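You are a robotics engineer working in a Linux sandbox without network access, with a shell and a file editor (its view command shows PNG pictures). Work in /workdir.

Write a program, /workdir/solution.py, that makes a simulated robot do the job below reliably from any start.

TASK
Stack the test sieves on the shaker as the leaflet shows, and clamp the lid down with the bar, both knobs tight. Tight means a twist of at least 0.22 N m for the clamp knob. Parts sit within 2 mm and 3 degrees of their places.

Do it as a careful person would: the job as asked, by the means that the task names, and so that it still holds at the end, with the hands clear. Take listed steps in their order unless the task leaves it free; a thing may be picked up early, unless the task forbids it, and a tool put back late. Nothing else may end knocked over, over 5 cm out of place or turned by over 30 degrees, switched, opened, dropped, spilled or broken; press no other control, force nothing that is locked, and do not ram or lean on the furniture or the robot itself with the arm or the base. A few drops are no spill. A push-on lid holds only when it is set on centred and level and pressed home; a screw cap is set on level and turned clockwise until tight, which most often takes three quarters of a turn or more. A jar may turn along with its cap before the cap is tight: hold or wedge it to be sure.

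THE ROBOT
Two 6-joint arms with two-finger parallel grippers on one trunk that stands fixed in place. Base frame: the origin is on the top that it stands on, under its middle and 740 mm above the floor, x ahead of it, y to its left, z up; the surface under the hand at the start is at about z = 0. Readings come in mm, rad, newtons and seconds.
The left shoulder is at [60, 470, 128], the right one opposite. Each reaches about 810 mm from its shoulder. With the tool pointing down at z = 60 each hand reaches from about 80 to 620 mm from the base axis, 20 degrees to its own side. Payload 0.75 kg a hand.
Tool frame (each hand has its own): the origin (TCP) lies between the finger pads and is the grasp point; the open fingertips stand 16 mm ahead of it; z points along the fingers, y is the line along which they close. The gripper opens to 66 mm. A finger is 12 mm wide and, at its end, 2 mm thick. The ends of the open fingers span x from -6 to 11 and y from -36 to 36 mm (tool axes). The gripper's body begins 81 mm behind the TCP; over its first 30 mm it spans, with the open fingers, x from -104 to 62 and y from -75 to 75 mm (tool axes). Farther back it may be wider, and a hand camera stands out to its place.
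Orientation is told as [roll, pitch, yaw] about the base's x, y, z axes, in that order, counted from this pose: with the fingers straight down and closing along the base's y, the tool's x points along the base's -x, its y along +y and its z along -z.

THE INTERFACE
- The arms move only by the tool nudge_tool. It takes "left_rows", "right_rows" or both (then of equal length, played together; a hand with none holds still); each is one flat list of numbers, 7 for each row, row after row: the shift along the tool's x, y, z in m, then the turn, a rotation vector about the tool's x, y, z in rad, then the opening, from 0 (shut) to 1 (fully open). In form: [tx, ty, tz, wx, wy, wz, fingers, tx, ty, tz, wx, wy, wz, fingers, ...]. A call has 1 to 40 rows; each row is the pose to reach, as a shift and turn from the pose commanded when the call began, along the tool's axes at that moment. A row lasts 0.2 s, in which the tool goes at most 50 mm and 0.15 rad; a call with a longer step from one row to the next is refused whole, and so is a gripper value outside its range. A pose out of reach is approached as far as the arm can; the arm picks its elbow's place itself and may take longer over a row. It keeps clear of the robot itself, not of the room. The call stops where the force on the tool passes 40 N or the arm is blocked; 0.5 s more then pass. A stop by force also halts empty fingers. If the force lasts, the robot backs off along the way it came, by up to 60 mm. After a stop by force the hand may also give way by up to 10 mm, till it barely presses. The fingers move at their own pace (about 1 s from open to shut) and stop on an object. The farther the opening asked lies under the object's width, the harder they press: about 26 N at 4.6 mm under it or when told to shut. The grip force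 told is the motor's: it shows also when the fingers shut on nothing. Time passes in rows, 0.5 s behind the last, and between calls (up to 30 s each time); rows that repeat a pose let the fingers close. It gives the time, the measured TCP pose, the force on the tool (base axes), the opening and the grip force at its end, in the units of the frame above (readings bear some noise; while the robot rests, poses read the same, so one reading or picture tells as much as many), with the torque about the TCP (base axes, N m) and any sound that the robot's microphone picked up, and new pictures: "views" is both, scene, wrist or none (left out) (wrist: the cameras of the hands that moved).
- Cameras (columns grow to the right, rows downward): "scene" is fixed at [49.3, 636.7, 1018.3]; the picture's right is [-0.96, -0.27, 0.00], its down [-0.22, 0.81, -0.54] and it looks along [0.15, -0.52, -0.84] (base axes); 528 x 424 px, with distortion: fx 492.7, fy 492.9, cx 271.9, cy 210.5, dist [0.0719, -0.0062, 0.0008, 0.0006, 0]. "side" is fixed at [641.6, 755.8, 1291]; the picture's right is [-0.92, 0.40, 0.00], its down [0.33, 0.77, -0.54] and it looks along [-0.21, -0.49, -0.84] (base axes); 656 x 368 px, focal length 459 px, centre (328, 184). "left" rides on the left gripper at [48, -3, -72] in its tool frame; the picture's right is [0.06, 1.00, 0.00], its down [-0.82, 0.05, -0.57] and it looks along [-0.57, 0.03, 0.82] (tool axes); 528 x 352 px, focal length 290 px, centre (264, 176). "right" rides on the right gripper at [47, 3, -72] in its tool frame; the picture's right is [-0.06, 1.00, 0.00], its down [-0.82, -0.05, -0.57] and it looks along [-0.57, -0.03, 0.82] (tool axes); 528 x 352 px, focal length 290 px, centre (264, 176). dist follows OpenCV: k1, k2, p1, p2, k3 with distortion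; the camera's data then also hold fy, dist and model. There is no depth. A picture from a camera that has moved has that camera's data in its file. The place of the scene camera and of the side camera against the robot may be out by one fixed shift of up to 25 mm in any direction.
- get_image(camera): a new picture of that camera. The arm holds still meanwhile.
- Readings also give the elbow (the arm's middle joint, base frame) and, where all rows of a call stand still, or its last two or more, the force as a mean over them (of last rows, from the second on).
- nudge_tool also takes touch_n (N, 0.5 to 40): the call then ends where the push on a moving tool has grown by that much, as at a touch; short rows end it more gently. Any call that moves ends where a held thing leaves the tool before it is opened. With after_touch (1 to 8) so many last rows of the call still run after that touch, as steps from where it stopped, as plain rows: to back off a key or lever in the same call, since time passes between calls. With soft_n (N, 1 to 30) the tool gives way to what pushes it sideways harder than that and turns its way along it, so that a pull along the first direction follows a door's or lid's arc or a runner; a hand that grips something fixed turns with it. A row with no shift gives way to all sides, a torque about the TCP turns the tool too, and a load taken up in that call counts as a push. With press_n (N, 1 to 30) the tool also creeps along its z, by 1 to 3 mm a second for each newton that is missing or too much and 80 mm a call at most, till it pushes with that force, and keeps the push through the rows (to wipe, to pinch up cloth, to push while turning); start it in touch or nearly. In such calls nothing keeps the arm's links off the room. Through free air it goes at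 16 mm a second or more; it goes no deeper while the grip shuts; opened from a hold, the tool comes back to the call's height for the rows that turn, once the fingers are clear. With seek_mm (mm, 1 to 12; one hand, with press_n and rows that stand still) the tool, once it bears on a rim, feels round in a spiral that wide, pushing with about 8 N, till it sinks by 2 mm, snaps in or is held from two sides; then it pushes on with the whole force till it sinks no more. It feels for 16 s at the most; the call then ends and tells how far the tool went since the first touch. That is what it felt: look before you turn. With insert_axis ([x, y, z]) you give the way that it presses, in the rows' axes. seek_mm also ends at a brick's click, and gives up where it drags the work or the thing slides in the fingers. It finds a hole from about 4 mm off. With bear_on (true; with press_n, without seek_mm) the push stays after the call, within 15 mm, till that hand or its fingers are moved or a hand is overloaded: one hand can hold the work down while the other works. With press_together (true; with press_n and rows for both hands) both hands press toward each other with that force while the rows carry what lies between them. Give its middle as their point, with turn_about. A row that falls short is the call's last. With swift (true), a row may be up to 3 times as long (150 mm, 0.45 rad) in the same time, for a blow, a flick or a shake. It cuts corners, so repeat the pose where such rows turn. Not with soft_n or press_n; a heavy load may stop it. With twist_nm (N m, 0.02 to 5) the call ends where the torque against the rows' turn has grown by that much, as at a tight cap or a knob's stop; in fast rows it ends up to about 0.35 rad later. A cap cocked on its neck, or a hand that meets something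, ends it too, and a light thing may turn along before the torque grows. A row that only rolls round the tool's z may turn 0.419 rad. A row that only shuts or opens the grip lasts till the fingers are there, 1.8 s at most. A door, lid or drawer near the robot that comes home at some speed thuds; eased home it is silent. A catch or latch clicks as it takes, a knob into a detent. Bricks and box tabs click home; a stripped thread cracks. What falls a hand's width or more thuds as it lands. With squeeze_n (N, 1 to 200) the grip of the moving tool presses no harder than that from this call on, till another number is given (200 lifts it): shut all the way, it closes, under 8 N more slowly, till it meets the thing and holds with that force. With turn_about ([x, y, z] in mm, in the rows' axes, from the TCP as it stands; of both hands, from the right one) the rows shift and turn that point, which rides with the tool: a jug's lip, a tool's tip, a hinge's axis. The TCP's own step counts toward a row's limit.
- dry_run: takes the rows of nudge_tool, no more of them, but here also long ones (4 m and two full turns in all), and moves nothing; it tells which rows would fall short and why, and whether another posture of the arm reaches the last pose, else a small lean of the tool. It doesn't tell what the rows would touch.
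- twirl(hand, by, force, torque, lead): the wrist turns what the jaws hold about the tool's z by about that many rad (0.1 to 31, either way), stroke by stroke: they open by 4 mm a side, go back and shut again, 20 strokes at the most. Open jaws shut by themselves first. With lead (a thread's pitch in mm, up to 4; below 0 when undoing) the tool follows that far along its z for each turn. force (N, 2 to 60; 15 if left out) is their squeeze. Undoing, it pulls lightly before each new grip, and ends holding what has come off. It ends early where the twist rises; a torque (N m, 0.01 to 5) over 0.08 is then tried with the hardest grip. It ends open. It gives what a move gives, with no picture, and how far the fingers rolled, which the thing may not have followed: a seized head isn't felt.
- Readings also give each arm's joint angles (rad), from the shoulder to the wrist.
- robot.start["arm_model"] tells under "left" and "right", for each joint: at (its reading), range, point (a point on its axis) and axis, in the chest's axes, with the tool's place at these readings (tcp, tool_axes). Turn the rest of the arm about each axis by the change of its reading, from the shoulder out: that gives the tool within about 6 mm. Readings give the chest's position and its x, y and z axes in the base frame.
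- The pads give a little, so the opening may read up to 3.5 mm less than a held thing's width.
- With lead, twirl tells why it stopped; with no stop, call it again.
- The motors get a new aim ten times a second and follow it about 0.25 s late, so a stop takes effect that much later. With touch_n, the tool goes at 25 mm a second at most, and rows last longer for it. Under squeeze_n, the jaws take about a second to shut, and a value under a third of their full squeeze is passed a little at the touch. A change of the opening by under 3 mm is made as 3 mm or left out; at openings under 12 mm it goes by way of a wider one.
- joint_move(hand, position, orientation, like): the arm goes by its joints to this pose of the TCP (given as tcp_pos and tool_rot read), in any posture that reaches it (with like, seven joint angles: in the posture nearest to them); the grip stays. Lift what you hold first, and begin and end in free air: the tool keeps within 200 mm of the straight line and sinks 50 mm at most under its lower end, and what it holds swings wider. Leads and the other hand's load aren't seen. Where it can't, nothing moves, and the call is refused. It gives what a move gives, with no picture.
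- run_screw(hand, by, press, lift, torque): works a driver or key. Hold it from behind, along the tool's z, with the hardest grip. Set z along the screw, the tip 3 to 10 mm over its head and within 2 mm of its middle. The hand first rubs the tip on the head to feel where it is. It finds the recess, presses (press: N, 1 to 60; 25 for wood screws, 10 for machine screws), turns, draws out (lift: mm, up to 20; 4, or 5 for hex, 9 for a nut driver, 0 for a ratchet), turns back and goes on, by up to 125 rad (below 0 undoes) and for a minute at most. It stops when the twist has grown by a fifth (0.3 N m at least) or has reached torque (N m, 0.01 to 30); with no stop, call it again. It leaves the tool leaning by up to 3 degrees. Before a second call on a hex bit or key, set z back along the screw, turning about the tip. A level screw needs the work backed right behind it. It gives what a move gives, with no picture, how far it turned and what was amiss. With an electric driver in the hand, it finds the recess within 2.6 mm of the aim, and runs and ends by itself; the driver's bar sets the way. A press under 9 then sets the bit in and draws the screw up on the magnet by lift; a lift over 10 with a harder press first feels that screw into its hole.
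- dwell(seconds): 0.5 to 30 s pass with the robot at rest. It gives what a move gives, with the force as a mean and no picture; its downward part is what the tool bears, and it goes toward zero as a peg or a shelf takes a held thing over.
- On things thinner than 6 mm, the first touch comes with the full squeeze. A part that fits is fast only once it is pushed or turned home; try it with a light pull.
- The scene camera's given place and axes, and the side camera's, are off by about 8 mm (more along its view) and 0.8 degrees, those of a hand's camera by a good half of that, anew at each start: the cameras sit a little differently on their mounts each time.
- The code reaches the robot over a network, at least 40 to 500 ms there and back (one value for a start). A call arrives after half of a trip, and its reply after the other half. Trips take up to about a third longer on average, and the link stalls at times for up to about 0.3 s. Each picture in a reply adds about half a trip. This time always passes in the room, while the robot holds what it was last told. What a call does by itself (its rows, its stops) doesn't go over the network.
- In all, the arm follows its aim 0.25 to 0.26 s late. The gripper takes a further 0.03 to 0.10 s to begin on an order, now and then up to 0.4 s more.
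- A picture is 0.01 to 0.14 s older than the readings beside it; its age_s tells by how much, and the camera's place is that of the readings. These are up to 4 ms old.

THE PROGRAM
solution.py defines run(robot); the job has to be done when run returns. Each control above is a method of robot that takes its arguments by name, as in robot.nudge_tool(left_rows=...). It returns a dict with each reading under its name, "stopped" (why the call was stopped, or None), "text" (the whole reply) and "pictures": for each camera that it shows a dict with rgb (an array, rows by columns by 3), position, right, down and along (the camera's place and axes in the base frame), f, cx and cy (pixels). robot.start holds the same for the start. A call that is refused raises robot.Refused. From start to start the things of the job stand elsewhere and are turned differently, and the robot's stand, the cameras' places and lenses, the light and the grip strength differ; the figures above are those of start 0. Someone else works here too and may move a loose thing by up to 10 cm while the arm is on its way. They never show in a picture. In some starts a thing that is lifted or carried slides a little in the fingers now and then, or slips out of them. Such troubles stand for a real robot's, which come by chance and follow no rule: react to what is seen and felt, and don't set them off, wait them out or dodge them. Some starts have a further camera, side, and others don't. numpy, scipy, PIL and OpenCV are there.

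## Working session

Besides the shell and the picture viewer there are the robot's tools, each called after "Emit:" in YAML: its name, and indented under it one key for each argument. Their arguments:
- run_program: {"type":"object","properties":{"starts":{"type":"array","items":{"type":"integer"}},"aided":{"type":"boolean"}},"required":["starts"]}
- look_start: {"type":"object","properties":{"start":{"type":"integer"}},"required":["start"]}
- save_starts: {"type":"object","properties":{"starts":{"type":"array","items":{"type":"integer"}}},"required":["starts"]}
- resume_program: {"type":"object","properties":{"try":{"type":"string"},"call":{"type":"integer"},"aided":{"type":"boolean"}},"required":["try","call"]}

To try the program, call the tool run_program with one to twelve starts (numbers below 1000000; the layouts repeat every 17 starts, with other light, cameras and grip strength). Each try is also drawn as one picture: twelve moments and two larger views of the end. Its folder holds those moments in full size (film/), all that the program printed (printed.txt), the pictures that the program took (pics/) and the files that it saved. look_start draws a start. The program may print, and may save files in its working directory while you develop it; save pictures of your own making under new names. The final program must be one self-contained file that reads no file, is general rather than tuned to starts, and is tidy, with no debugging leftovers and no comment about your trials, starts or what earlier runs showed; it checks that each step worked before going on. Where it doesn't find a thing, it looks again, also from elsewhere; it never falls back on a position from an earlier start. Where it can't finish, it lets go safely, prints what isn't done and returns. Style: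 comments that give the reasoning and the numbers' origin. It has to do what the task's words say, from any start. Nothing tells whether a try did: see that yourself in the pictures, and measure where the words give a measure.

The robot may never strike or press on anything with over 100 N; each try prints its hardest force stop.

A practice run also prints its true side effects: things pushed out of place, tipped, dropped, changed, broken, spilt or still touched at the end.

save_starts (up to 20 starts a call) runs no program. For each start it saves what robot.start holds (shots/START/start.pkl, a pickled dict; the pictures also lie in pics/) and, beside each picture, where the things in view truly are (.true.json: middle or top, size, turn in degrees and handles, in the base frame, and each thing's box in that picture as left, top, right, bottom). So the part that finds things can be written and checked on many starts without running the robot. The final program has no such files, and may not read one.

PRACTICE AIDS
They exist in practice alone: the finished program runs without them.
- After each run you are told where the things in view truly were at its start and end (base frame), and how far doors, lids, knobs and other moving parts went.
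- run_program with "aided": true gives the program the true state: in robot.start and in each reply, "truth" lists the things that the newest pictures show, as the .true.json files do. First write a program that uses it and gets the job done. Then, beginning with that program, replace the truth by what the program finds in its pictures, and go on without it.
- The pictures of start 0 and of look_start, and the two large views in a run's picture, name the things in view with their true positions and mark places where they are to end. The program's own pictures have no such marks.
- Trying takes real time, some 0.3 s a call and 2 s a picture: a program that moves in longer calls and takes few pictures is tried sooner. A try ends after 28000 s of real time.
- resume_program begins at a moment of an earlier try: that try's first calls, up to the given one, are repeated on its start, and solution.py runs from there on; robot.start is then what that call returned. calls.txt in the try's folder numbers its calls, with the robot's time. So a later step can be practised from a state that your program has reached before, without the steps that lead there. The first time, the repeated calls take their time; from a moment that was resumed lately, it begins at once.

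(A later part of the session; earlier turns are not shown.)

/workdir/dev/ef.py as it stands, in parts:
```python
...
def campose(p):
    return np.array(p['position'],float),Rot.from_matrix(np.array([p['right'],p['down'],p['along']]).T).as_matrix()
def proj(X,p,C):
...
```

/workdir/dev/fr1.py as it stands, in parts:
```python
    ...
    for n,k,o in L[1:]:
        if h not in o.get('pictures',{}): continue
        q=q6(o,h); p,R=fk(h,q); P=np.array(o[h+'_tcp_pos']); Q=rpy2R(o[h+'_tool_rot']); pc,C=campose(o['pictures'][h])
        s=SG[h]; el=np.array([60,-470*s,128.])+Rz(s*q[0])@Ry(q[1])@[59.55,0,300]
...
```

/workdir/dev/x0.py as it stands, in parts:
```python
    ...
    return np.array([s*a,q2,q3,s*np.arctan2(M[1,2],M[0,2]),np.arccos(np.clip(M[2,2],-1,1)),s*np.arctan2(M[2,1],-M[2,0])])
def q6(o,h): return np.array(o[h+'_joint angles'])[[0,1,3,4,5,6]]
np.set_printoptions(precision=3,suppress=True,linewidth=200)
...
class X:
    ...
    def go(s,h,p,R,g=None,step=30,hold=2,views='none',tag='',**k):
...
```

```bash
cd /workdir; mkdir -p src; cat > src/a_geom.py <<'E'
import cv2
import numpy as np
from scipy.optimize import least_squares
from scipy.spatial.transform import Rotation

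# ---------------------------------------------------------------- poses

UP = np.array([0.0, 0.0, 1.0])
FINGERS_DOWN = np.diag([-1.0, 1.0, -1.0])  # the tool's axes at roll = pitch = yaw = 0


class Failure(Exception):
    """A step did not work; the text says which."""


def turn(axis, angle):
    """Rotation matrices about x (0), y (1) or z (2), for one angle or an array of them."""
    angle = np.asarray(angle, float)
    i, j = (axis + 1) % 3, (axis + 2) % 3
    m = np.zeros(angle.shape + (3, 3))
    m[..., axis, axis] = 1.0
    m[..., i, i] = m[..., j, j] = np.cos(angle)
    m[..., j, i] = np.sin(angle)
    m[..., i, j] = -np.sin(angle)
    return m


def from_rotvec(w):
    return Rotation.from_rotvec(w).as_matrix()


def to_rotvec(m):
    return Rotation.from_matrix(m).as_rotvec()


def unit(v):
    return v / (np.linalg.norm(v, axis=-1, keepdims=True) + 1e-12)


class Pose:
    """A place p (mm) and axes R (columns), or an array of such."""

    def __init__(self, p=(0, 0, 0), R=np.eye(3)):
        p, R = np.asarray(p, float), np.asarray(R, float)
        shape = np.broadcast_shapes(p.shape[:-1], R.shape[:-2])
        self.p, self.R = np.broadcast_to(p, shape + (3,)), np.broadcast_to(R, shape + (3, 3))

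    def __matmul__(self, other):
        return Pose(self.p + np.einsum("...ij,...j->...i", self.R, other.p), self.R @ other.R)

    def __getitem__(self, index):
        return Pose(self.p[index], self.R[index])

    def __call__(self, points):
        """Points (n, 3) of this frame, in the outer one."""
        return self.p[..., None, :] + points @ np.swapaxes(self.R, -1, -2)

    def inverse(self):
        back = np.swapaxes(self.R, -1, -2)
        return Pose(-np.einsum("...ij,...j->...i", back, self.p), back)

    def shifted(self, by):
        return Pose(self.p + by, self.R)

    def moved(self, twist):
        """Shifted by twist[:3] and turned in place by twist[3:], both in outer axes."""
        return Pose(self.p + twist[:3], from_rotvec(twist[3:]) @ self.R)

    def minus(self, other):
        """The twist that takes other to this pose."""
        return np.concatenate([self.p - other.p, to_rotvec(self.R @ np.swapaxes(other.R, -1, -2))], -1)

    def lean(self):
        """Degrees between its z and the vertical."""
        return np.degrees(np.arccos(min(1.0, abs(self.R[2, 2]))))

    def yaw(self):
        return np.arctan2(self.R[1, 0], self.R[0, 0])


def yawed(angle):
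    return Pose(R=turn(2, angle))


def hand_axes(yaw, pitch=0.0, roll=0.0):
    """Axes of a hand that points down; a negative pitch swings the fingers the way its camera looks."""
    return turn(2, yaw) @ turn(1, pitch) @ turn(0, roll) @ FINGERS_DOWN

E
cat > src/b_arm.py <<'E'

# ---------------------------------------------------------------- the arms

FULL_OPENING = 66.0
JOINTS = [0, 1, 3, 4, 5, 6]  # the third of the seven told angles is always 0
WAIST_LIMIT = 1.33  # farther inward the controller refuses: "would meet the robot's body"
# Half of each joint's dead band, measured by stepping it to and fro (degrees).
DEAD_BAND = np.radians([0.22, 0.72, 0.25, 0.12, 0.18, 0.2])
ROW_MM, ROW_RAD = 30.0, 0.11  # top pace: leaves room under a row's limits for the dead-band jumps

# An arm's calibration: joint zeros (6), the hand camera's error (6), the base's pose in the
# shaker's frame (6), and the give of shoulder, elbow and wrist per metre of overhang (3).
ZERO, MOUNT, BASE, GIVE = slice(0, 6), slice(6, 12), slice(12, 18), slice(18, 21)
# Spread of each before any picture, after the robot's description.  The waist's zero is the
# same thing as a turn of the base, and the base's x, y and yaw are wholly open.
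CALIBRATION_SPREAD = np.array([1e-4, 0.015, 0.015, 0.08, 0.03, 0.08, 4, 4, 4, 0.007, 0.007, 0.007,
                               300, 300, 1.5, 0.003, 0.003, 0.5, 0.01, 0.01, 0.01])


class Chain:
    """Nominal kinematics of one arm, sized from robot.start["arm_model"]."""

    def __init__(self, start, name):
        model = start["arm_model"][name]
        points, axes = np.array(model["point"]), np.array(model["axis"])
        self.sign = np.sign(axes[0, 2])  # the left arm's waist and roll joints count the other way
        self.shoulder = points[1] + start["chest position"]
        self.upper = np.linalg.norm(points[3] - points[1])
        self.fore = np.linalg.norm(points[5] - points[3])
        self.hand = np.linalg.norm(model["tcp"] - points[5])
        reach = points[3] - points[1]
        waist = self.sign * model["at"][0]
        # The upper arm is cranked: at a reading of 0 it already leans forward by this much.
        self.crank = np.arctan2(reach[0] * np.cos(waist) + reach[1] * np.sin(waist), reach[2]) - model["at"][1]
        self.low, self.high = np.array(model["range"])[JOINTS].T
        self.high[0] = WAIST_LIMIT

    def links(self, q):
        """Elbow, wrist and tool pose for joint angles (..., 6)."""
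        s = self.sign
        R = turn(2, s * q[..., 0]) @ turn(1, q[..., 1] + self.crank)
        elbow = self.shoulder + self.upper * R[..., 2]
        R = R @ turn(1, q[..., 2] - self.crank)
        wrist = elbow + self.fore * R[..., 2]
        R = R @ turn(2, s * q[..., 3]) @ turn(1, q[..., 4])
        return elbow, wrist, Pose(wrist + self.hand * R[..., 2], R @ turn(2, s * q[..., 5]))

    def forward(self, q):
        return self.links(q)[2]

    def inverse(self, pose):
        """Elbow-up joint angles for a pose or an array of them; NaN where it is too far."""
        s = self.sign
        w = pose.p - self.hand * pose.R[..., 2] - self.shoulder
        waist, out = np.arctan2(w[..., 1], w[..., 0]), np.hypot(w[..., 0], w[..., 1])
        cos = (out ** 2 + w[..., 2] ** 2 - self.upper ** 2 - self.fore ** 2) / (2 * self.upper * self.fore)
        bend = np.arccos(np.where(np.abs(cos) < 1, cos, np.nan))
        lean = np.arctan2(out, w[..., 2]) - np.arctan2(self.fore * np.sin(bend), self.upper + self.fore * np.cos(bend))
        m = np.swapaxes(turn(2, waist) @ turn(1, lean + bend), -1, -2) @ pose.R
        return np.stack([s * waist, lean - self.crank, bend + self.crank, s * np.arctan2(m[..., 1, 2], m[..., 0, 2]),
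                         np.arccos(np.clip(m[..., 2, 2], -1, 1)), s * np.arctan2(m[..., 2, 1], -m[..., 2, 0])], -1)

    def jacobian(self, q):
        return self.forward(q + 1e-5 * np.eye(6)).minus(self.forward(q)).T / 1e-5

    def slack(self, q):
        """How far (rad) the nearest joint is from its end, a straight elbow counting as one."""
        ends = np.minimum(q - self.low, self.high - q).min(-1)
        return np.nan_to_num(np.minimum(ends, (q[..., 2] - self.crank) / 3), nan=-1.0)


class Arm:
    """One arm: where it truly is, given its calibration, and how to get it somewhere exactly.

    Joint angles q are always the motors'; poses are true ones, in the shaker's frame.
    """

    def __init__(self, robot, name):
        self.robot, self.name = robot, name
        self.chain = Chain(robot.start, name)
        self.calibration = np.zeros(21)
        self.sightings = []  # pictures of the shaker that the calibration rests on
        self.read(robot.start)
        self.mount = self.told_pose(robot.start).inverse() @ told_camera(robot.start["pictures"][name])
        self.opening = FULL_OPENING
        self.aim = self.q.copy()  # the joint angles that stand commanded
        self.way = np.zeros(6)  # which side of its dead band each joint was last driven to
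        self.droop = np.zeros(6)  # aim minus reading, friction apart
        self.band = DEAD_BAND.copy()
        self.held = None  # the Part in the fingers

    # -- where it is

    def told_pose(self, reply):
        return Pose(reply[self.name + "_tcp_pos"], hand_axes(*reply[self.name + "_tool_rot"][::-1]))

    def read(self, reply):
        """Take the joint angles from a reply; the told TCP pose has noise of its own and halves theirs."""
        q = np.array(reply[self.name + "_joint angles"])[JOINTS]
        weight = np.array([5.0] * 3 + [1300.0] * 3)  # 0.2 mm and 0.75 mrad of noise
        system = np.vstack([self.chain.jacobian(q) * weight[:, None], 1400 * np.eye(6)])
        gap = self.told_pose(reply).minus(self.chain.forward(q)) * weight
        self.q = q + np.linalg.lstsq(system, np.r_[gap, np.zeros(6)], rcond=None)[0]
        self.width = reply[self.name + "_width"]
        self.reply = reply

    def joint_error(self, q, calibration):
        """True minus read joint angles."""
        pitch = np.cumsum(q[..., [1, 2, 4]], -1) + [self.chain.crank, 0, 0]
        overhang = np.cumsum((np.sin(pitch) * [0.3, 0.3, 0.12])[..., ::-1], -1)[..., ::-1]
        error = np.zeros(q.shape) + calibration[ZERO]
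        error[..., [1, 2, 4]] += calibration[GIVE] * overhang
        return error

    def base(self, calibration=None):
        return Pose().moved((self.calibration if calibration is None else calibration)[BASE])

    def pose_at(self, q, calibration=None):
        calibration = self.calibration if calibration is None else calibration
        return self.base(calibration) @ self.chain.forward(q + self.joint_error(q, calibration))

    def camera_in_hand(self, calibration=None):
        return self.mount.moved((self.calibration if calibration is None else calibration)[MOUNT])

    def angles_for(self, pose):
        true = self.chain.inverse(self.base().inverse() @ pose)
        return true - self.joint_error(true - self.calibration[ZERO], self.calibration)

    @property
    def pose(self):
        return self.pose_at(self.q)

    @property
    def shoulder(self):
        return self.base()(self.chain.shoulder[None])[0]

    # -- moving

    def send(self, aims, **options):
        """Command a row for each of the joint aims.  Returns why they were cut short, or None."""
        while len(aims):
            poses = self.chain.forward(self.aim).inverse() @ self.chain.forward(aims)
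            turns = Rotation.from_matrix(poses.R)
            # A call's turns must stay under half a circle, or they would run the other way round.
            count = min(40, int(np.argmax(np.r_[turns.magnitude() > 2.8, True])))
            rows = np.c_[poses.p / 1000, turns.as_rotvec(), np.full(len(aims), self.opening / FULL_OPENING)]
            reply = self.robot.nudge_tool(**{self.name + "_rows": rows[:count].ravel().tolist()}, **options)
            self.read(reply)
            self.aim, aims = aims[count - 1], aims[count:]
            trouble = reply["stopped"] or next((reply[key] for key in reply if "out of reach" in key), None)
            if trouble:
                self.lose_aim()
                return trouble
        return None

    def lose_aim(self):
        """After a stop, the controller aims at about where the arm is."""
        self.aim, self.way = self.q.copy(), np.zeros(6)

    def follow(self, path, rest=2, **options):
        """Run through the joint angles of path, each joint aimed one dead band ahead of its motion."""
        aims, last = [], self.q
        for q in path:
            self.way = np.clip(self.way + (q - last) / np.radians(0.04), -1, 1)
            aims.append(q + self.droop + self.way * self.band)
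            last = q
        # After a stop or a change of droop, the first aim may lie farther off than a row can go.
        jump = self.chain.forward(aims[0]).minus(self.chain.forward(self.aim))
        extra = int(max(np.linalg.norm(jump[:3]) / 48, np.linalg.norm(jump[3:]) / 0.14))
        lead_in = [self.aim + (aims[0] - self.aim) * (k + 1) / (extra + 1) for k in range(extra)]
        return self.send(np.array(lead_in + aims + [aims[-1]] * rest), **options)

    def eased(self, angles_along, pace):
        """Joint angles, one set a row, along a curve over 0..1: gentle at both ends, at most pace mm a row."""
        poses = self.chain.forward(angles_along(np.linspace(0, 1, 13)))
        steps = poses[1:].minus(poses[:-1])
        rows = 12 * max(np.linalg.norm(steps[:, :3], axis=1).max() / pace,
                        np.linalg.norm(steps[:, 3:], axis=1).max() / ROW_RAD)
        speed = np.ones(int(np.ceil(rows)) + 2)
        speed[0] = speed[-1] = 0.35
        speed[1] = speed[-2] = 0.7
        return angles_along(np.cumsum(speed) / speed.sum())

    def swing(self, q, pace=ROW_MM):
        """Go to the joint angles q, all joints in step."""
        first = self.q
        return self.follow(self.eased(lambda t: first + t[:, None] * (q - first), pace), rest=1)

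    def slide(self, pose, pace=10.0, **options):
        """Go to the pose in a straight line."""
        first = self.pose
        twist = pose.minus(first)

        def along(t):
            q = self.angles_for(Pose(first.p + t[:, None] * twist[:3], from_rotvec(t[:, None] * twist[3:]) @ first.R))
            # A stretched arm may start just outside what the model reaches: go by the joints there.
            return np.where(np.isnan(q), self.q + t[:, None] * (self.angles_for(pose) - self.q), q)

        if self.chain.slack(self.angles_for(pose)) <= 0:
            return "out of reach"
        return self.follow(self.eased(along, pace), **options)

    def learn_droop(self, pose):
        """Having aimed at this pose in free air, put most of the miss down to droop."""
        self.droop = self.droop + 0.8 * np.clip(self.angles_for(pose) - self.q, -0.012, 0.012)

    def settle(self, pose, within=0.5, tries=6, pace=10.0):
        """Slide to the pose and correct until it is met.  True if it is.

        Height gets three times the tolerance: it is the coarsest axis, and contact ends a descent anyway.
        """
        for _ in range(tries):
            if self.slide(pose, pace):
                return False
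            miss = self.pose.minus(pose)
            if max(np.hypot(*miss[:2]), abs(miss[2]) / 3, 50 * np.linalg.norm(miss[3:])) < within:
                return True
            self.learn_droop(pose)
        return False

    def grip(self, opening, **options):
        """Set the fingers' opening (mm); a row that does only that lasts until they are there."""
        self.opening = opening
        return self.send(np.array([self.aim] * 3), **options)

    def look(self):
        return View(self, self.robot.get_image(camera=self.name)["pictures"][self.name])


def told_camera(picture):
    axes = np.array([picture["right"], picture["down"], picture["along"]]).T
    return Pose(picture["position"], Rotation.from_matrix(axes).as_matrix())

E
cat > src/c_view.py <<'E'

# ---------------------------------------------------------------- pictures

ANY, DARK, COLOUR = range(3)  # what an edge is known by: any step, dark inside, the thing's colour inside


def sample(image, uv):
    """Bilinear values of an image at pixel places (rows, columns, 2)."""
    uv = uv.astype(np.float32)
    return cv2.remap(image, uv[..., 0], uv[..., 1], cv2.INTER_LINEAR, borderMode=cv2.BORDER_REPLICATE)


class View:
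    """A picture from a hand's camera, placed by that arm's present calibration."""

    def __init__(self, arm, picture):
        self.arm, self.q, self.width = arm, arm.q.copy(), arm.width
        self.image = cv2.GaussianBlur(np.asarray(picture["rgb"], np.float32), (0, 0), 0.7)
        self.f = picture["f"]
        self.centre = np.array([picture["cx"], picture["cy"]]) - 0.5  # pixel centres lie on whole numbers
        self.free = self.beside_fingers()

    @property
    def camera(self):
        return self.arm.pose_at(self.q) @ self.arm.camera_in_hand()

    def pixels(self, points, camera=None):
        camera = camera or self.camera
        local = (points - camera.p) @ camera.R
        return np.where(local[..., 2:] > 5, local[..., :2] / np.maximum(local[..., 2:], 5) * self.f + self.centre, -1e4)

    def rays(self, uv):
        return unit(np.concatenate([(uv - self.centre) / self.f, np.ones(uv.shape[:-1] + (1,))], -1) @ self.camera.R.T)

    def on_plane(self, uv, height):
        eye, rays = self.camera.p, self.rays(uv)
        return eye + rays * ((height - eye[2]) / np.minimum(rays[..., 2], -1e-3))[..., None]

    def beside_fingers(self):
        """1 where the picture shows the room and not the fingers."""
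        free = np.ones(self.image.shape[:2], np.uint8)
        free[[0, 1, -2, -1]] = free[:, [0, 1, -2, -1]] = 0
        # One finger's outline as its camera sees it, in tool axes, from the pad's face outward.
        outline = np.array([[7.5, 0, 16], [-5, 0, 16], [-10, 0, -50], [10, 0, -66], [10, 300, -66],
                            [-8, 300, 16], [-8, 62, 16]])
        for side in (-1, 1):
            corners = self.pixels((outline + [0, self.width / 2, 0]) * [1, side, 1], self.arm.camera_in_hand())
            cv2.fillPoly(free, [np.int32(corners)], 0)
        # Until the camera's seat is calibrated, the outline may be some 4 mm off.
        return cv2.erode(free, np.ones((7, 7) if len(self.arm.sightings) > 3 else (25, 25), np.uint8))

    def sees(self, uv):
        at = np.clip(np.rint(uv).astype(int), 0, np.array(self.free.shape[::-1]) - 1)
        return self.free[at[..., 1], at[..., 0]] > 0

    def edges_near(self, uv, normals, cues, reach, likeness):
        """Along each normal, the offset (pixels) and strength of the best edge of the wanted sort."""
        offsets = np.arange(-reach - 2, reach + 2.01, 0.5)
        line = uv[:, None] + offsets[:, None] * normals[:, None]
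        across = (normals[:, ::-1] * [-1, 1])[:, None]
        profile = sum(sample(self.image, line + k * across) for k in (-1, 0, 1)) / 3
        step = profile[:, 4:-2] - profile[:, 2:-4]
        strength = np.linalg.norm(step, axis=2)
        strength[cues == DARK] = step[cues == DARK].sum(2) / np.sqrt(3)
        if likeness is not None:
            like = sample(likeness, line)
            strength[cues == COLOUR] *= np.clip(1.5 * (like[:, :-6] - like[:, 6:]), 0, 1)[cues == COLOUR]
        offsets = offsets[3:-3]
        mid = strength[:, 1:-1]
        peaks = mid * (mid >= strength[:, :-2]) * (mid >= strength[:, 2:])
        # The root keeps a strong edge farther off from outbidding a fair one close by.
        best = (np.sqrt(np.maximum(peaks, 0)) * np.exp(-0.5 * (offsets[1:-1] / reach) ** 2)).argmax(1)
        rows = np.arange(len(uv))
        a, b, c = (strength[rows, best + k] for k in range(3))
        return offsets[best + 1] + np.clip(0.25 * (a - c) / np.minimum(a - 2 * b + c, -1e-6), -0.25, 0.25), peaks[rows, best]


class Edges:
    """Points on a thing's edges in its own frame: place, direction, the way out of the thing, and cue."""

    def __init__(self, *runs):
        runs = [run for run in runs if len(run[0])]
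        self.points, self.along, self.out = (
            np.vstack([np.broadcast_to(np.asarray(run[k], float), run[0].shape) for run in runs]) for k in range(3))
        self.cues = np.concatenate([np.full(len(run[0]), run[3]) for run in runs])


class Fit:
    """A shape's pose as found in a picture, and how well the picture bears it out."""

    def __init__(self, pose, information, matched, visible, score):
        self.pose, self.information, self.matched, self.score = pose, information, matched, score
        self.share = matched / max(visible, 1)


def fit_shape(view, shape, guess, spread, reaches=(6, 4, 3, 2), likeness=None, start=None):
    """Move a shape from its guessed pose until its edges lie on the picture's.

    shape(eye) gives the Edges seen from a place in the shape's frame; spread is the guess's
    uncertainty (3 shifts, 3 turns); each pass looks for edges within the next of reaches (pixels).
    """
    camera, pose = view.camera, start or guess
    prior = np.diag(1 / np.asarray(spread, float) ** 2)
    for reach in reaches:
        edges = shape(pose.inverse()(camera.p[None])[0])
        points = pose(edges.points)
        uv = view.pixels(points, camera)
        normals = unit(view.pixels(points + 0.1 * edges.along @ pose.R.T, camera) - uv)[:, ::-1] * [1, -1]
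        outward = view.pixels(points + 0.1 * edges.out @ pose.R.T, camera) - uv
        normals *= np.where((normals * outward).sum(1) < 0, -1, 1)[:, None]
        seen = view.sees(uv)
        if seen.sum() < 8:
            return Fit(guess, np.zeros((6, 6)), 0, 1, 0.0)
        uv, normals, own = uv[seen], normals[seen], edges.points[seen]
        offset, strength = view.edges_near(uv, normals, edges.cues[seen], reach, likeness)
        found = uv + offset[:, None] * normals
        trust = np.clip((strength - 2.5) / 6, 0, 1)  # steps under 2.5 grey levels are the camera's grain
        for _ in range(4):
            points = pose(own)
            local = (points - camera.p) @ camera.R
            miss = ((local[:, :2] / local[:, 2:] * view.f + view.centre - found) * normals).sum(1)
            slope = np.c_[normals, -(normals * local[:, :2]).sum(1) / local[:, 2]] * view.f / local[:, 2:] @ camera.R.T
            jacobian = np.c_[slope, np.cross(points - pose.p, slope)]
            # Cauchy weights.  Neighbouring points err alike, so each counts as 1 px, not its true 0.3.
            weight = trust / (1 + (miss / (0.25 * reach)) ** 2)
            information = jacobian.T @ (jacobian * weight[:, None])
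            pose = pose.moved(-np.linalg.solve(information + prior,
                                               jacobian.T @ (weight * miss) + prior @ pose.minus(guess)))
    score = (trust * np.exp(-0.5 * (miss / 0.6) ** 2)).sum()
    return Fit(pose, information, int(((np.abs(miss) < 1) & (trust > 0.3)).sum()), len(miss), score)


def circle(radius, height, count=72, centre=(0, 0)):
    """Points, tangents and outward directions round a level circle."""
    angle = (np.arange(count) + 0.3) * 2 * np.pi / count
    out = np.c_[np.cos(angle), np.sin(angle), np.zeros(count)]
    return out * radius + [*centre, height], np.cross(UP, out), out


def drum_outline(eye, radius, low, high, cue, count=72, centre=(0, 0)):
    """The outline of an upright drum: its foot where the wall faces the eye, its top elsewhere."""
    points, along, out = circle(radius, high, count, centre)
    points[out @ (eye - [*centre, 0]) > radius, 2] = low
    return points, along, out, cue


def bore_outline(eye, radius, low, high, cue, count=72):
    """The outline of the floor seen down an upright bore."""
    points, along, out = circle(radius, high, count)
    points[out @ eye < radius, 2] = low
    # Keep what is seen through both ends of the bore.
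    keep = np.ones(count, bool)
    for height in (low, high):
        through = eye + (points - eye) * ((height - eye[2]) / (points[:, 2] - eye[2]))[:, None]
        keep &= np.hypot(through[:, 0], through[:, 1]) < radius + 0.05
    return points[keep], along[keep], -out[keep], cue

E
cat > src/d_shaker.py <<'E'

# ---------------------------------------------------------------- the shaker
# Its sizes (mm) are from a fit to hand-camera pictures from all sides.  Its frame, in which
# all the work is planned, lies on the bench under the ring's middle, y along the posts.

PLATE_Z, PLATE_HALF = 42.0, (55.0, 94.0)
RING_OUTER, RING_INNER, RING_TOP = 44.5, 37.2, 48.3
POST_Y, POST_RADIUS, POST_SHOULDER = 78.0, 6.9, 208.0
STUD_RADIUS, STUD_TOP = 3.8, 228.0
BODY_HALF = (72.0, 112.0)


def shaker_edges(eye, stack_top=0.0, posts=True):
    """The shaker's edges that neither a post nor a stack that high hides from the eye."""
    runs = [drum_outline(eye, RING_OUTER, PLATE_Z, RING_TOP, DARK, 60)]
    if not stack_top:
        runs.append(bore_outline(eye, RING_INNER, PLATE_Z, RING_TOP, DARK, 60))
    span = np.linspace(-0.92, 0.92, 18)[:, None]
    for side in (-1, 1):
        for axis in (0, 1):
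            out, along = side * np.eye(3)[axis], np.eye(3)[1 - axis]
            points = out * PLATE_HALF[axis] + span * along * PLATE_HALF[1 - axis] + PLATE_Z * UP
            # Where the plate's flank shows, it is darker than the top and has a second edge at its foot.
            flank = out @ eye > PLATE_HALF[axis]
            runs.append((points, along, -out, DARK) if flank else (points, along, out, ANY))
        foot = np.array([0, side * POST_Y, 0])
        toward = (eye - foot) * [1, 1, 0]
        distance = np.linalg.norm(toward)
        if not posts or distance < 20:
            continue
        toward /= distance
        across = np.cross(UP, toward)
        for radius, heights in ((POST_RADIUS, np.linspace(PLATE_Z + 20, POST_SHOULDER - 5, 20)),
                                (STUD_RADIUS, np.linspace(POST_SHOULDER + 8, STUD_TOP - 3, 3))):
            for edge in (-1, 1):
                out = toward * radius / distance + edge * across * np.sqrt(1 - (radius / distance) ** 2)
                runs.append((foot + radius * out + heights[:, None] * UP, UP, out, ANY))
    edges = Edges(*runs)
    hidden = np.zeros(len(edges.points), bool)
    for y, radius, top in ((-POST_Y, POST_RADIUS + 1.5, STUD_TOP + 3), (POST_Y, POST_RADIUS + 1.5, STUD_TOP + 3),
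                           (0, 42.0, stack_top + 1)):
        hidden |= behind_column(eye, edges.points, (0, y), radius, top)
    return Edges(*((edges.points[keep], edges.along[keep], edges.out[keep], cue)
                   for cue in (ANY, DARK) for keep in [~hidden & (edges.cues == cue)]))


def behind_column(eye, points, centre, radius, top):
    """Which of the points an upright column hides from the eye; points on the column itself are left out."""
    start, ray = points[:, :2] - centre, eye - points
    a, b = (ray[:, :2] ** 2).sum(1) + 1e-9, (ray[:, :2] * start).sum(1)
    c = (start ** 2).sum(1) - radius ** 2
    entry = (-b - np.sqrt(np.maximum(b * b - a * c, 0))) / a
    return (b * b > a * c) & (entry > 0) & (entry < 1) & (points[:, 2] + entry * ray[:, 2] < top)


def ring_candidates(view, middle, half, count):
    """Pixels where a black ring may lie on a bright plate, within half (mm) of middle; the best first."""
    cell = 2.0
    grid = flat_grid(middle, half, cell, RING_TOP - 2)
    uv = view.pixels(grid)
    seen = view.sees(uv).astype(np.float32)
    brightest = sample(view.image.max(2), uv)
    darkest = sample(view.image.min(2), uv)
    # Before calibration the ring's image may be 4 mm out of round, so take the darkest within that.
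    ring = disc_mean(cv2.erode(brightest, np.ones((5, 5), np.uint8)), seen, 39 / cell, 43 / cell)
    plate = np.minimum(disc_mean(darkest, seen, 0, 28 / cell), disc_mean(darkest, seen, 50 / cell, 54 / cell))
    score = np.nan_to_num((plate - ring) / (plate + 20), nan=-1)
    return [uv[at] for at in peaks_of(score, 0.25, 30 / cell)[:count]]


def flat_grid(middle, half, cell, height):
    """Points of a level square grid, indexed [x, y]."""
    steps = np.arange(-half, half + 1e-6, cell)
    x, y = np.meshgrid(middle[0] + steps, middle[1] + steps, indexing="ij")
    return np.dstack([x, y, np.full(x.shape, height)])


def masked_mean(image, seen, kernel, least=0.7):
    """The mean of an image under a kernel, over what is seen; NaN where too little is."""
    kernel = kernel.astype(np.float32) / kernel.sum()
    cover = cv2.filter2D(seen, -1, kernel, borderType=cv2.BORDER_CONSTANT)
    total = cv2.filter2D(image * seen, -1, kernel, borderType=cv2.BORDER_CONSTANT)
    return np.where(cover > least, total / np.maximum(cover, 1e-3), np.nan)


def disc_mean(image, seen, inner, outer, least=0.7):
    steps = np.arange(-int(outer), int(outer) + 1)
    radius = np.hypot(*np.meshgrid(steps, steps))
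    return masked_mean(image, seen, (radius >= inner) & (radius <= outer), least)


def peaks_of(score, least, apart):
    """Indices of a map's highest places that score at least least and lie apart; the best first."""
    score, found = score.copy(), []
    rows, columns = np.indices(score.shape)
    while score.max() >= least:
        at = np.unravel_index(score.argmax(), score.shape)
        found.append(at)
        score[np.hypot(rows - at[0], columns - at[1]) < apart] = -np.inf
    return found


def find_shaker(view, half, yaws):
    """The shaker's pose in a picture whose camera may be placed some degrees wrong, or None."""
    eye, best = view.camera.p, None
    spread = [40, 40, 15, 0.08, 0.08, 0.15]
    for uv in ring_candidates(view, (0, 0), half, 3):
        ring = view.on_plane(uv, RING_TOP - 2)
        # The ring fixes the place; the plate then gives the yaw, and the posts the lean.
        flat = max((fit_shape(view, lambda e: shaker_edges(e, posts=False), Pose(ring * [1, 1, 0], turn(2, yaw)),
                              spread, (9, 7, 5, 3, 2)) for yaw in yaws), key=lambda fit: fit.score)
        if flat.share < 0.5:
            continue
        pivot = flat.pose(np.array([[0, 0, PLATE_Z]]))[0]
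        sideways = unit(np.cross(UP, pivot - eye))
        for lean in np.radians([[0, 0], [2, 0], [-2, 0], [0, 2], [0, -2]]):
            R = from_rotvec(lean[0] * sideways + lean[1] * np.cross(sideways, UP)) @ flat.pose.R
            fit = fit_shape(view, shaker_edges, flat.pose, spread, (5, 4, 3, 2, 2), start=Pose(pivot - PLATE_Z * R[:, 2], R))
            if best is None or fit.score > best.score:
                best = fit
    return best if best and best.share > 0.65 and best.matched > 120 else None


class Sighting:
    """The shaker's pose relative to a hand's camera in one picture, with its weight."""

    def __init__(self, view, fit, stack_top=0.0):
        self.view, self.stack_top = view, stack_top
        self.take(fit)

    def take(self, fit):
        camera = self.view.camera
        self.in_camera = camera.inverse() @ fit.pose
        # The readings' own noise (0.2 mm, 0.7 mrad at the camera) adds to the fit's.
        lever = np.eye(6)
        lever[:3, 3:] = np.cross(fit.pose.p - camera.p, np.eye(3))
        noise = lever @ np.diag([0.2] * 3 + [0.0007] * 3) ** 2 @ lever.T
        vague = np.diag([1e-4] * 3 + [1.0] * 3)
        covariance = np.linalg.inv(fit.information + vague) + noise
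        # Kept in the shaker's own axes, so that it outlasts changes of the calibration.
        axes = np.kron(np.eye(2), fit.pose.R)
        self.whiten = np.linalg.inv(np.linalg.cholesky(axes.T @ covariance @ axes))


def recalibrate(arm, passes=1):
    """Fit the arm's calibration so that all its sightings put the shaker at the origin.

    Between passes each picture is fitted anew from where the others place it, which gets it off wrong edges.
    """
    q = np.array([s.view.q for s in arm.sightings])
    centre = np.zeros(21)
    centre[BASE] = arm.calibration[BASE] * [1, 1, 0, 0, 0, 1]
    for index in range(passes):
        if index:
            for s in arm.sightings:
                s.take(fit_shape(s.view, lambda eye: shaker_edges(eye, s.stack_top), Pose(),
                                 [5, 5, 5, 0.02, 0.02, 0.02], (3, 2, 1.5)))
        seen = Pose([s.in_camera.p for s in arm.sightings], [s.in_camera.R for s in arm.sightings])
        whiten = np.array([s.whiten for s in arm.sightings])

        def misfit(calibration):
            shaker = arm.pose_at(q, calibration) @ arm.camera_in_hand(calibration) @ seen
            each = np.einsum("nij,nj->ni", whiten, shaker.minus(Pose()))
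            # A picture that disagrees with the rest by over 4 sigma counts for less and less.
            size = (each ** 2).sum(1, keepdims=True) / 16 + 1e-9
            return np.r_[(each * np.sqrt(np.log1p(size) / size)).ravel(), (calibration - centre) / CALIBRATION_SPREAD]

        arm.calibration = least_squares(misfit, arm.calibration, x_scale=np.minimum(CALIBRATION_SPREAD, 10), max_nfev=40).x

E
cat > dev/t_shk.py <<'E'
import sys,pickle,time; sys.path.insert(0,'.')
exec(''.join(open(f'src/{n}.py').read() for n in ('a_geom','b_arm','c_view','d_shaker')))
np.set_printoptions(precision=2,suppress=True,linewidth=200)
class Rb: pass
for run in sys.argv[1:]:
  L=pickle.load(open(f'runs/{run}/log.pkl','rb')); r=Rb(); r.start=L[0][2]
  for h in ('left','right'):
    arm=Arm(r,h); arm.calibration[12:14]=[-327,-20]; t=time.time(); S=[]
    for n,k,o in L[1:]:
        if h not in o.get('pictures',{}): continue
        arm.read(o); v=View(arm,o['pictures'][h]); f=find_shaker(v,80,[0,-.1,.1])
        if f is None: print('none'); continue
        S.append(Sighting(v,f))
    raw=[s.in_camera for s in S]; print(time.time()-t)
    arm.sightings=S[:7]
    for i in range(1,8): arm.sightings=S[:i]; recalibrate(arm)
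    recalibrate(arm,3); c7=arm.calibration.copy()
    arm.sightings=S; recalibrate(arm,3)
    print(run,h,np.degrees(arm.calibration[ZERO]),arm.calibration[6:9],np.degrees(arm.calibration[9:12]),arm.calibration[12:15],np.degrees(arm.calibration[15:]))
    sc=np.array([1,1,1,57.3,57.3,57.3])
    e=np.array([(s.view.camera@x).minus(Pose()) for s,x in zip(S,raw)])*sc; print('  raw rms',e.std(0),'max',abs(e).max(0))
    e=np.array([(s.view.camera@s.in_camera).minus(Pose()) for s in S])*sc; print('  ref rms',e.std(0),'max',abs(e).max(0),'chi',np.sqrt(np.mean([(s.whiten@(x/sc))**2 for s,x in zip(S,e)])))
    P=Pose([[-40,0,70],[-40,0,200],[0,-78*arm.chain.sign,244],[0,-350*arm.chain.sign,30]],hand_axes(1.2*arm.chain.sign,-.3))
    q=arm.angles_for(P); print('  7 views vs all',arm.pose_at(q,c7).p-P.p if 0 else (arm.pose_at(q,c7).p-P.p).ravel())
E
python3 dev/t_shk.py 005_start0 005_start14
```

```text
3.466480016708374
005_start0 left [ 0.    0.98 -0.83 -4.68  0.38 -0.04] [ 3.42 -1.97 -3.74] [-0.21 -0.04  0.01] [-340.61  -20.99   -2.77] [ 0.18 -0.45 -1.56 -0.26  0.1  -0.02]
  raw rms [0.26 0.91 0.87 0.6  0.1  0.14] max [0.99 3.52 2.25 2.65 0.23 0.35]
  ref rms [0.25 0.45 0.64 0.25 0.07 0.12] max [0.94 1.43 1.64 0.89 0.15 0.3 ] chi 0.6331185505046423
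  7 views vs all [-0.64  0.26  0.17 -0.    0.34  0.05 -0.34  0.65 -0.25 -3.29  0.3  -0.58]
3.1275839805603027
005_start0 right [ 0.    0.52 -0.19  1.98  1.46 -0.11] [-0.15  0.96 -0.8 ] [ 0.11  0.38 -0.01] [-317.94  -20.27   -0.44] [ 0.01 -0.11 -0.7  -0.67 -0.05 -0.13]
  raw rms [0.44 0.91 0.8  0.65 0.28 0.09] max [1.04 3.08 1.79 2.3  0.97 0.24]
  ref rms [0.34 0.46 0.6  0.27 0.18 0.07] max [0.87 1.46 1.48 1.08 0.62 0.18] chi 0.5609749790594942
  7 views vs all [ 0.06 -0.25 -0.18  0.1  -0.13 -0.2   0.05 -0.14 -0.08 -0.11 -0.27  0.3 ]
3.1311073303222656
005_start14 left [ 0.    0.17 -0.45  3.65  0.16  1.94] [-5.48  4.19 -0.4 ] [-0.16  0.31 -0.05] [-320.65  -17.52    0.27] [-0.14  0.01  1.06 -0.18 -0.2  -0.14]
  raw rms [0.35 0.94 0.76 0.58 0.11 0.16] max [0.88 3.88 2.02 2.74 0.23 0.56]
  ref rms [0.3  0.48 0.57 0.2  0.08 0.14] max [0.88 1.49 1.47 0.67 0.17 0.53] chi 0.5572405280394753
  7 views vs all [-0.    0.06 -0.1   0.09 -0.06 -0.16 -0.13 -0.04 -0.16 -0.95 -0.06  0.12]
3.1461851596832275
005_start14 right [-0.    0.28 -0.41 -4.26 -0.41 -5.79] [-4.04 -1.71 -0.9 ] [ 0.13  0.38 -0.03] [-341.11  -18.65   -1.23] [-0.06  0.09  1.44 -0.33  0.19  0.13]
  raw rms [0.37 0.63 0.6  0.4  0.21 0.13] max [1.21 3.01 1.48 2.07 0.81 0.53]
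  ref rms [0.31 0.41 0.46 0.23 0.14 0.12] max [0.95 1.68 1.1  1.12 0.54 0.47] chi 0.5132584264338854
  7 views vs all [-0.03 -0.61  0.03 -0.09 -0.39  0.01  0.19 -0.21  0.06  0.96 -0.45  0.14]
```

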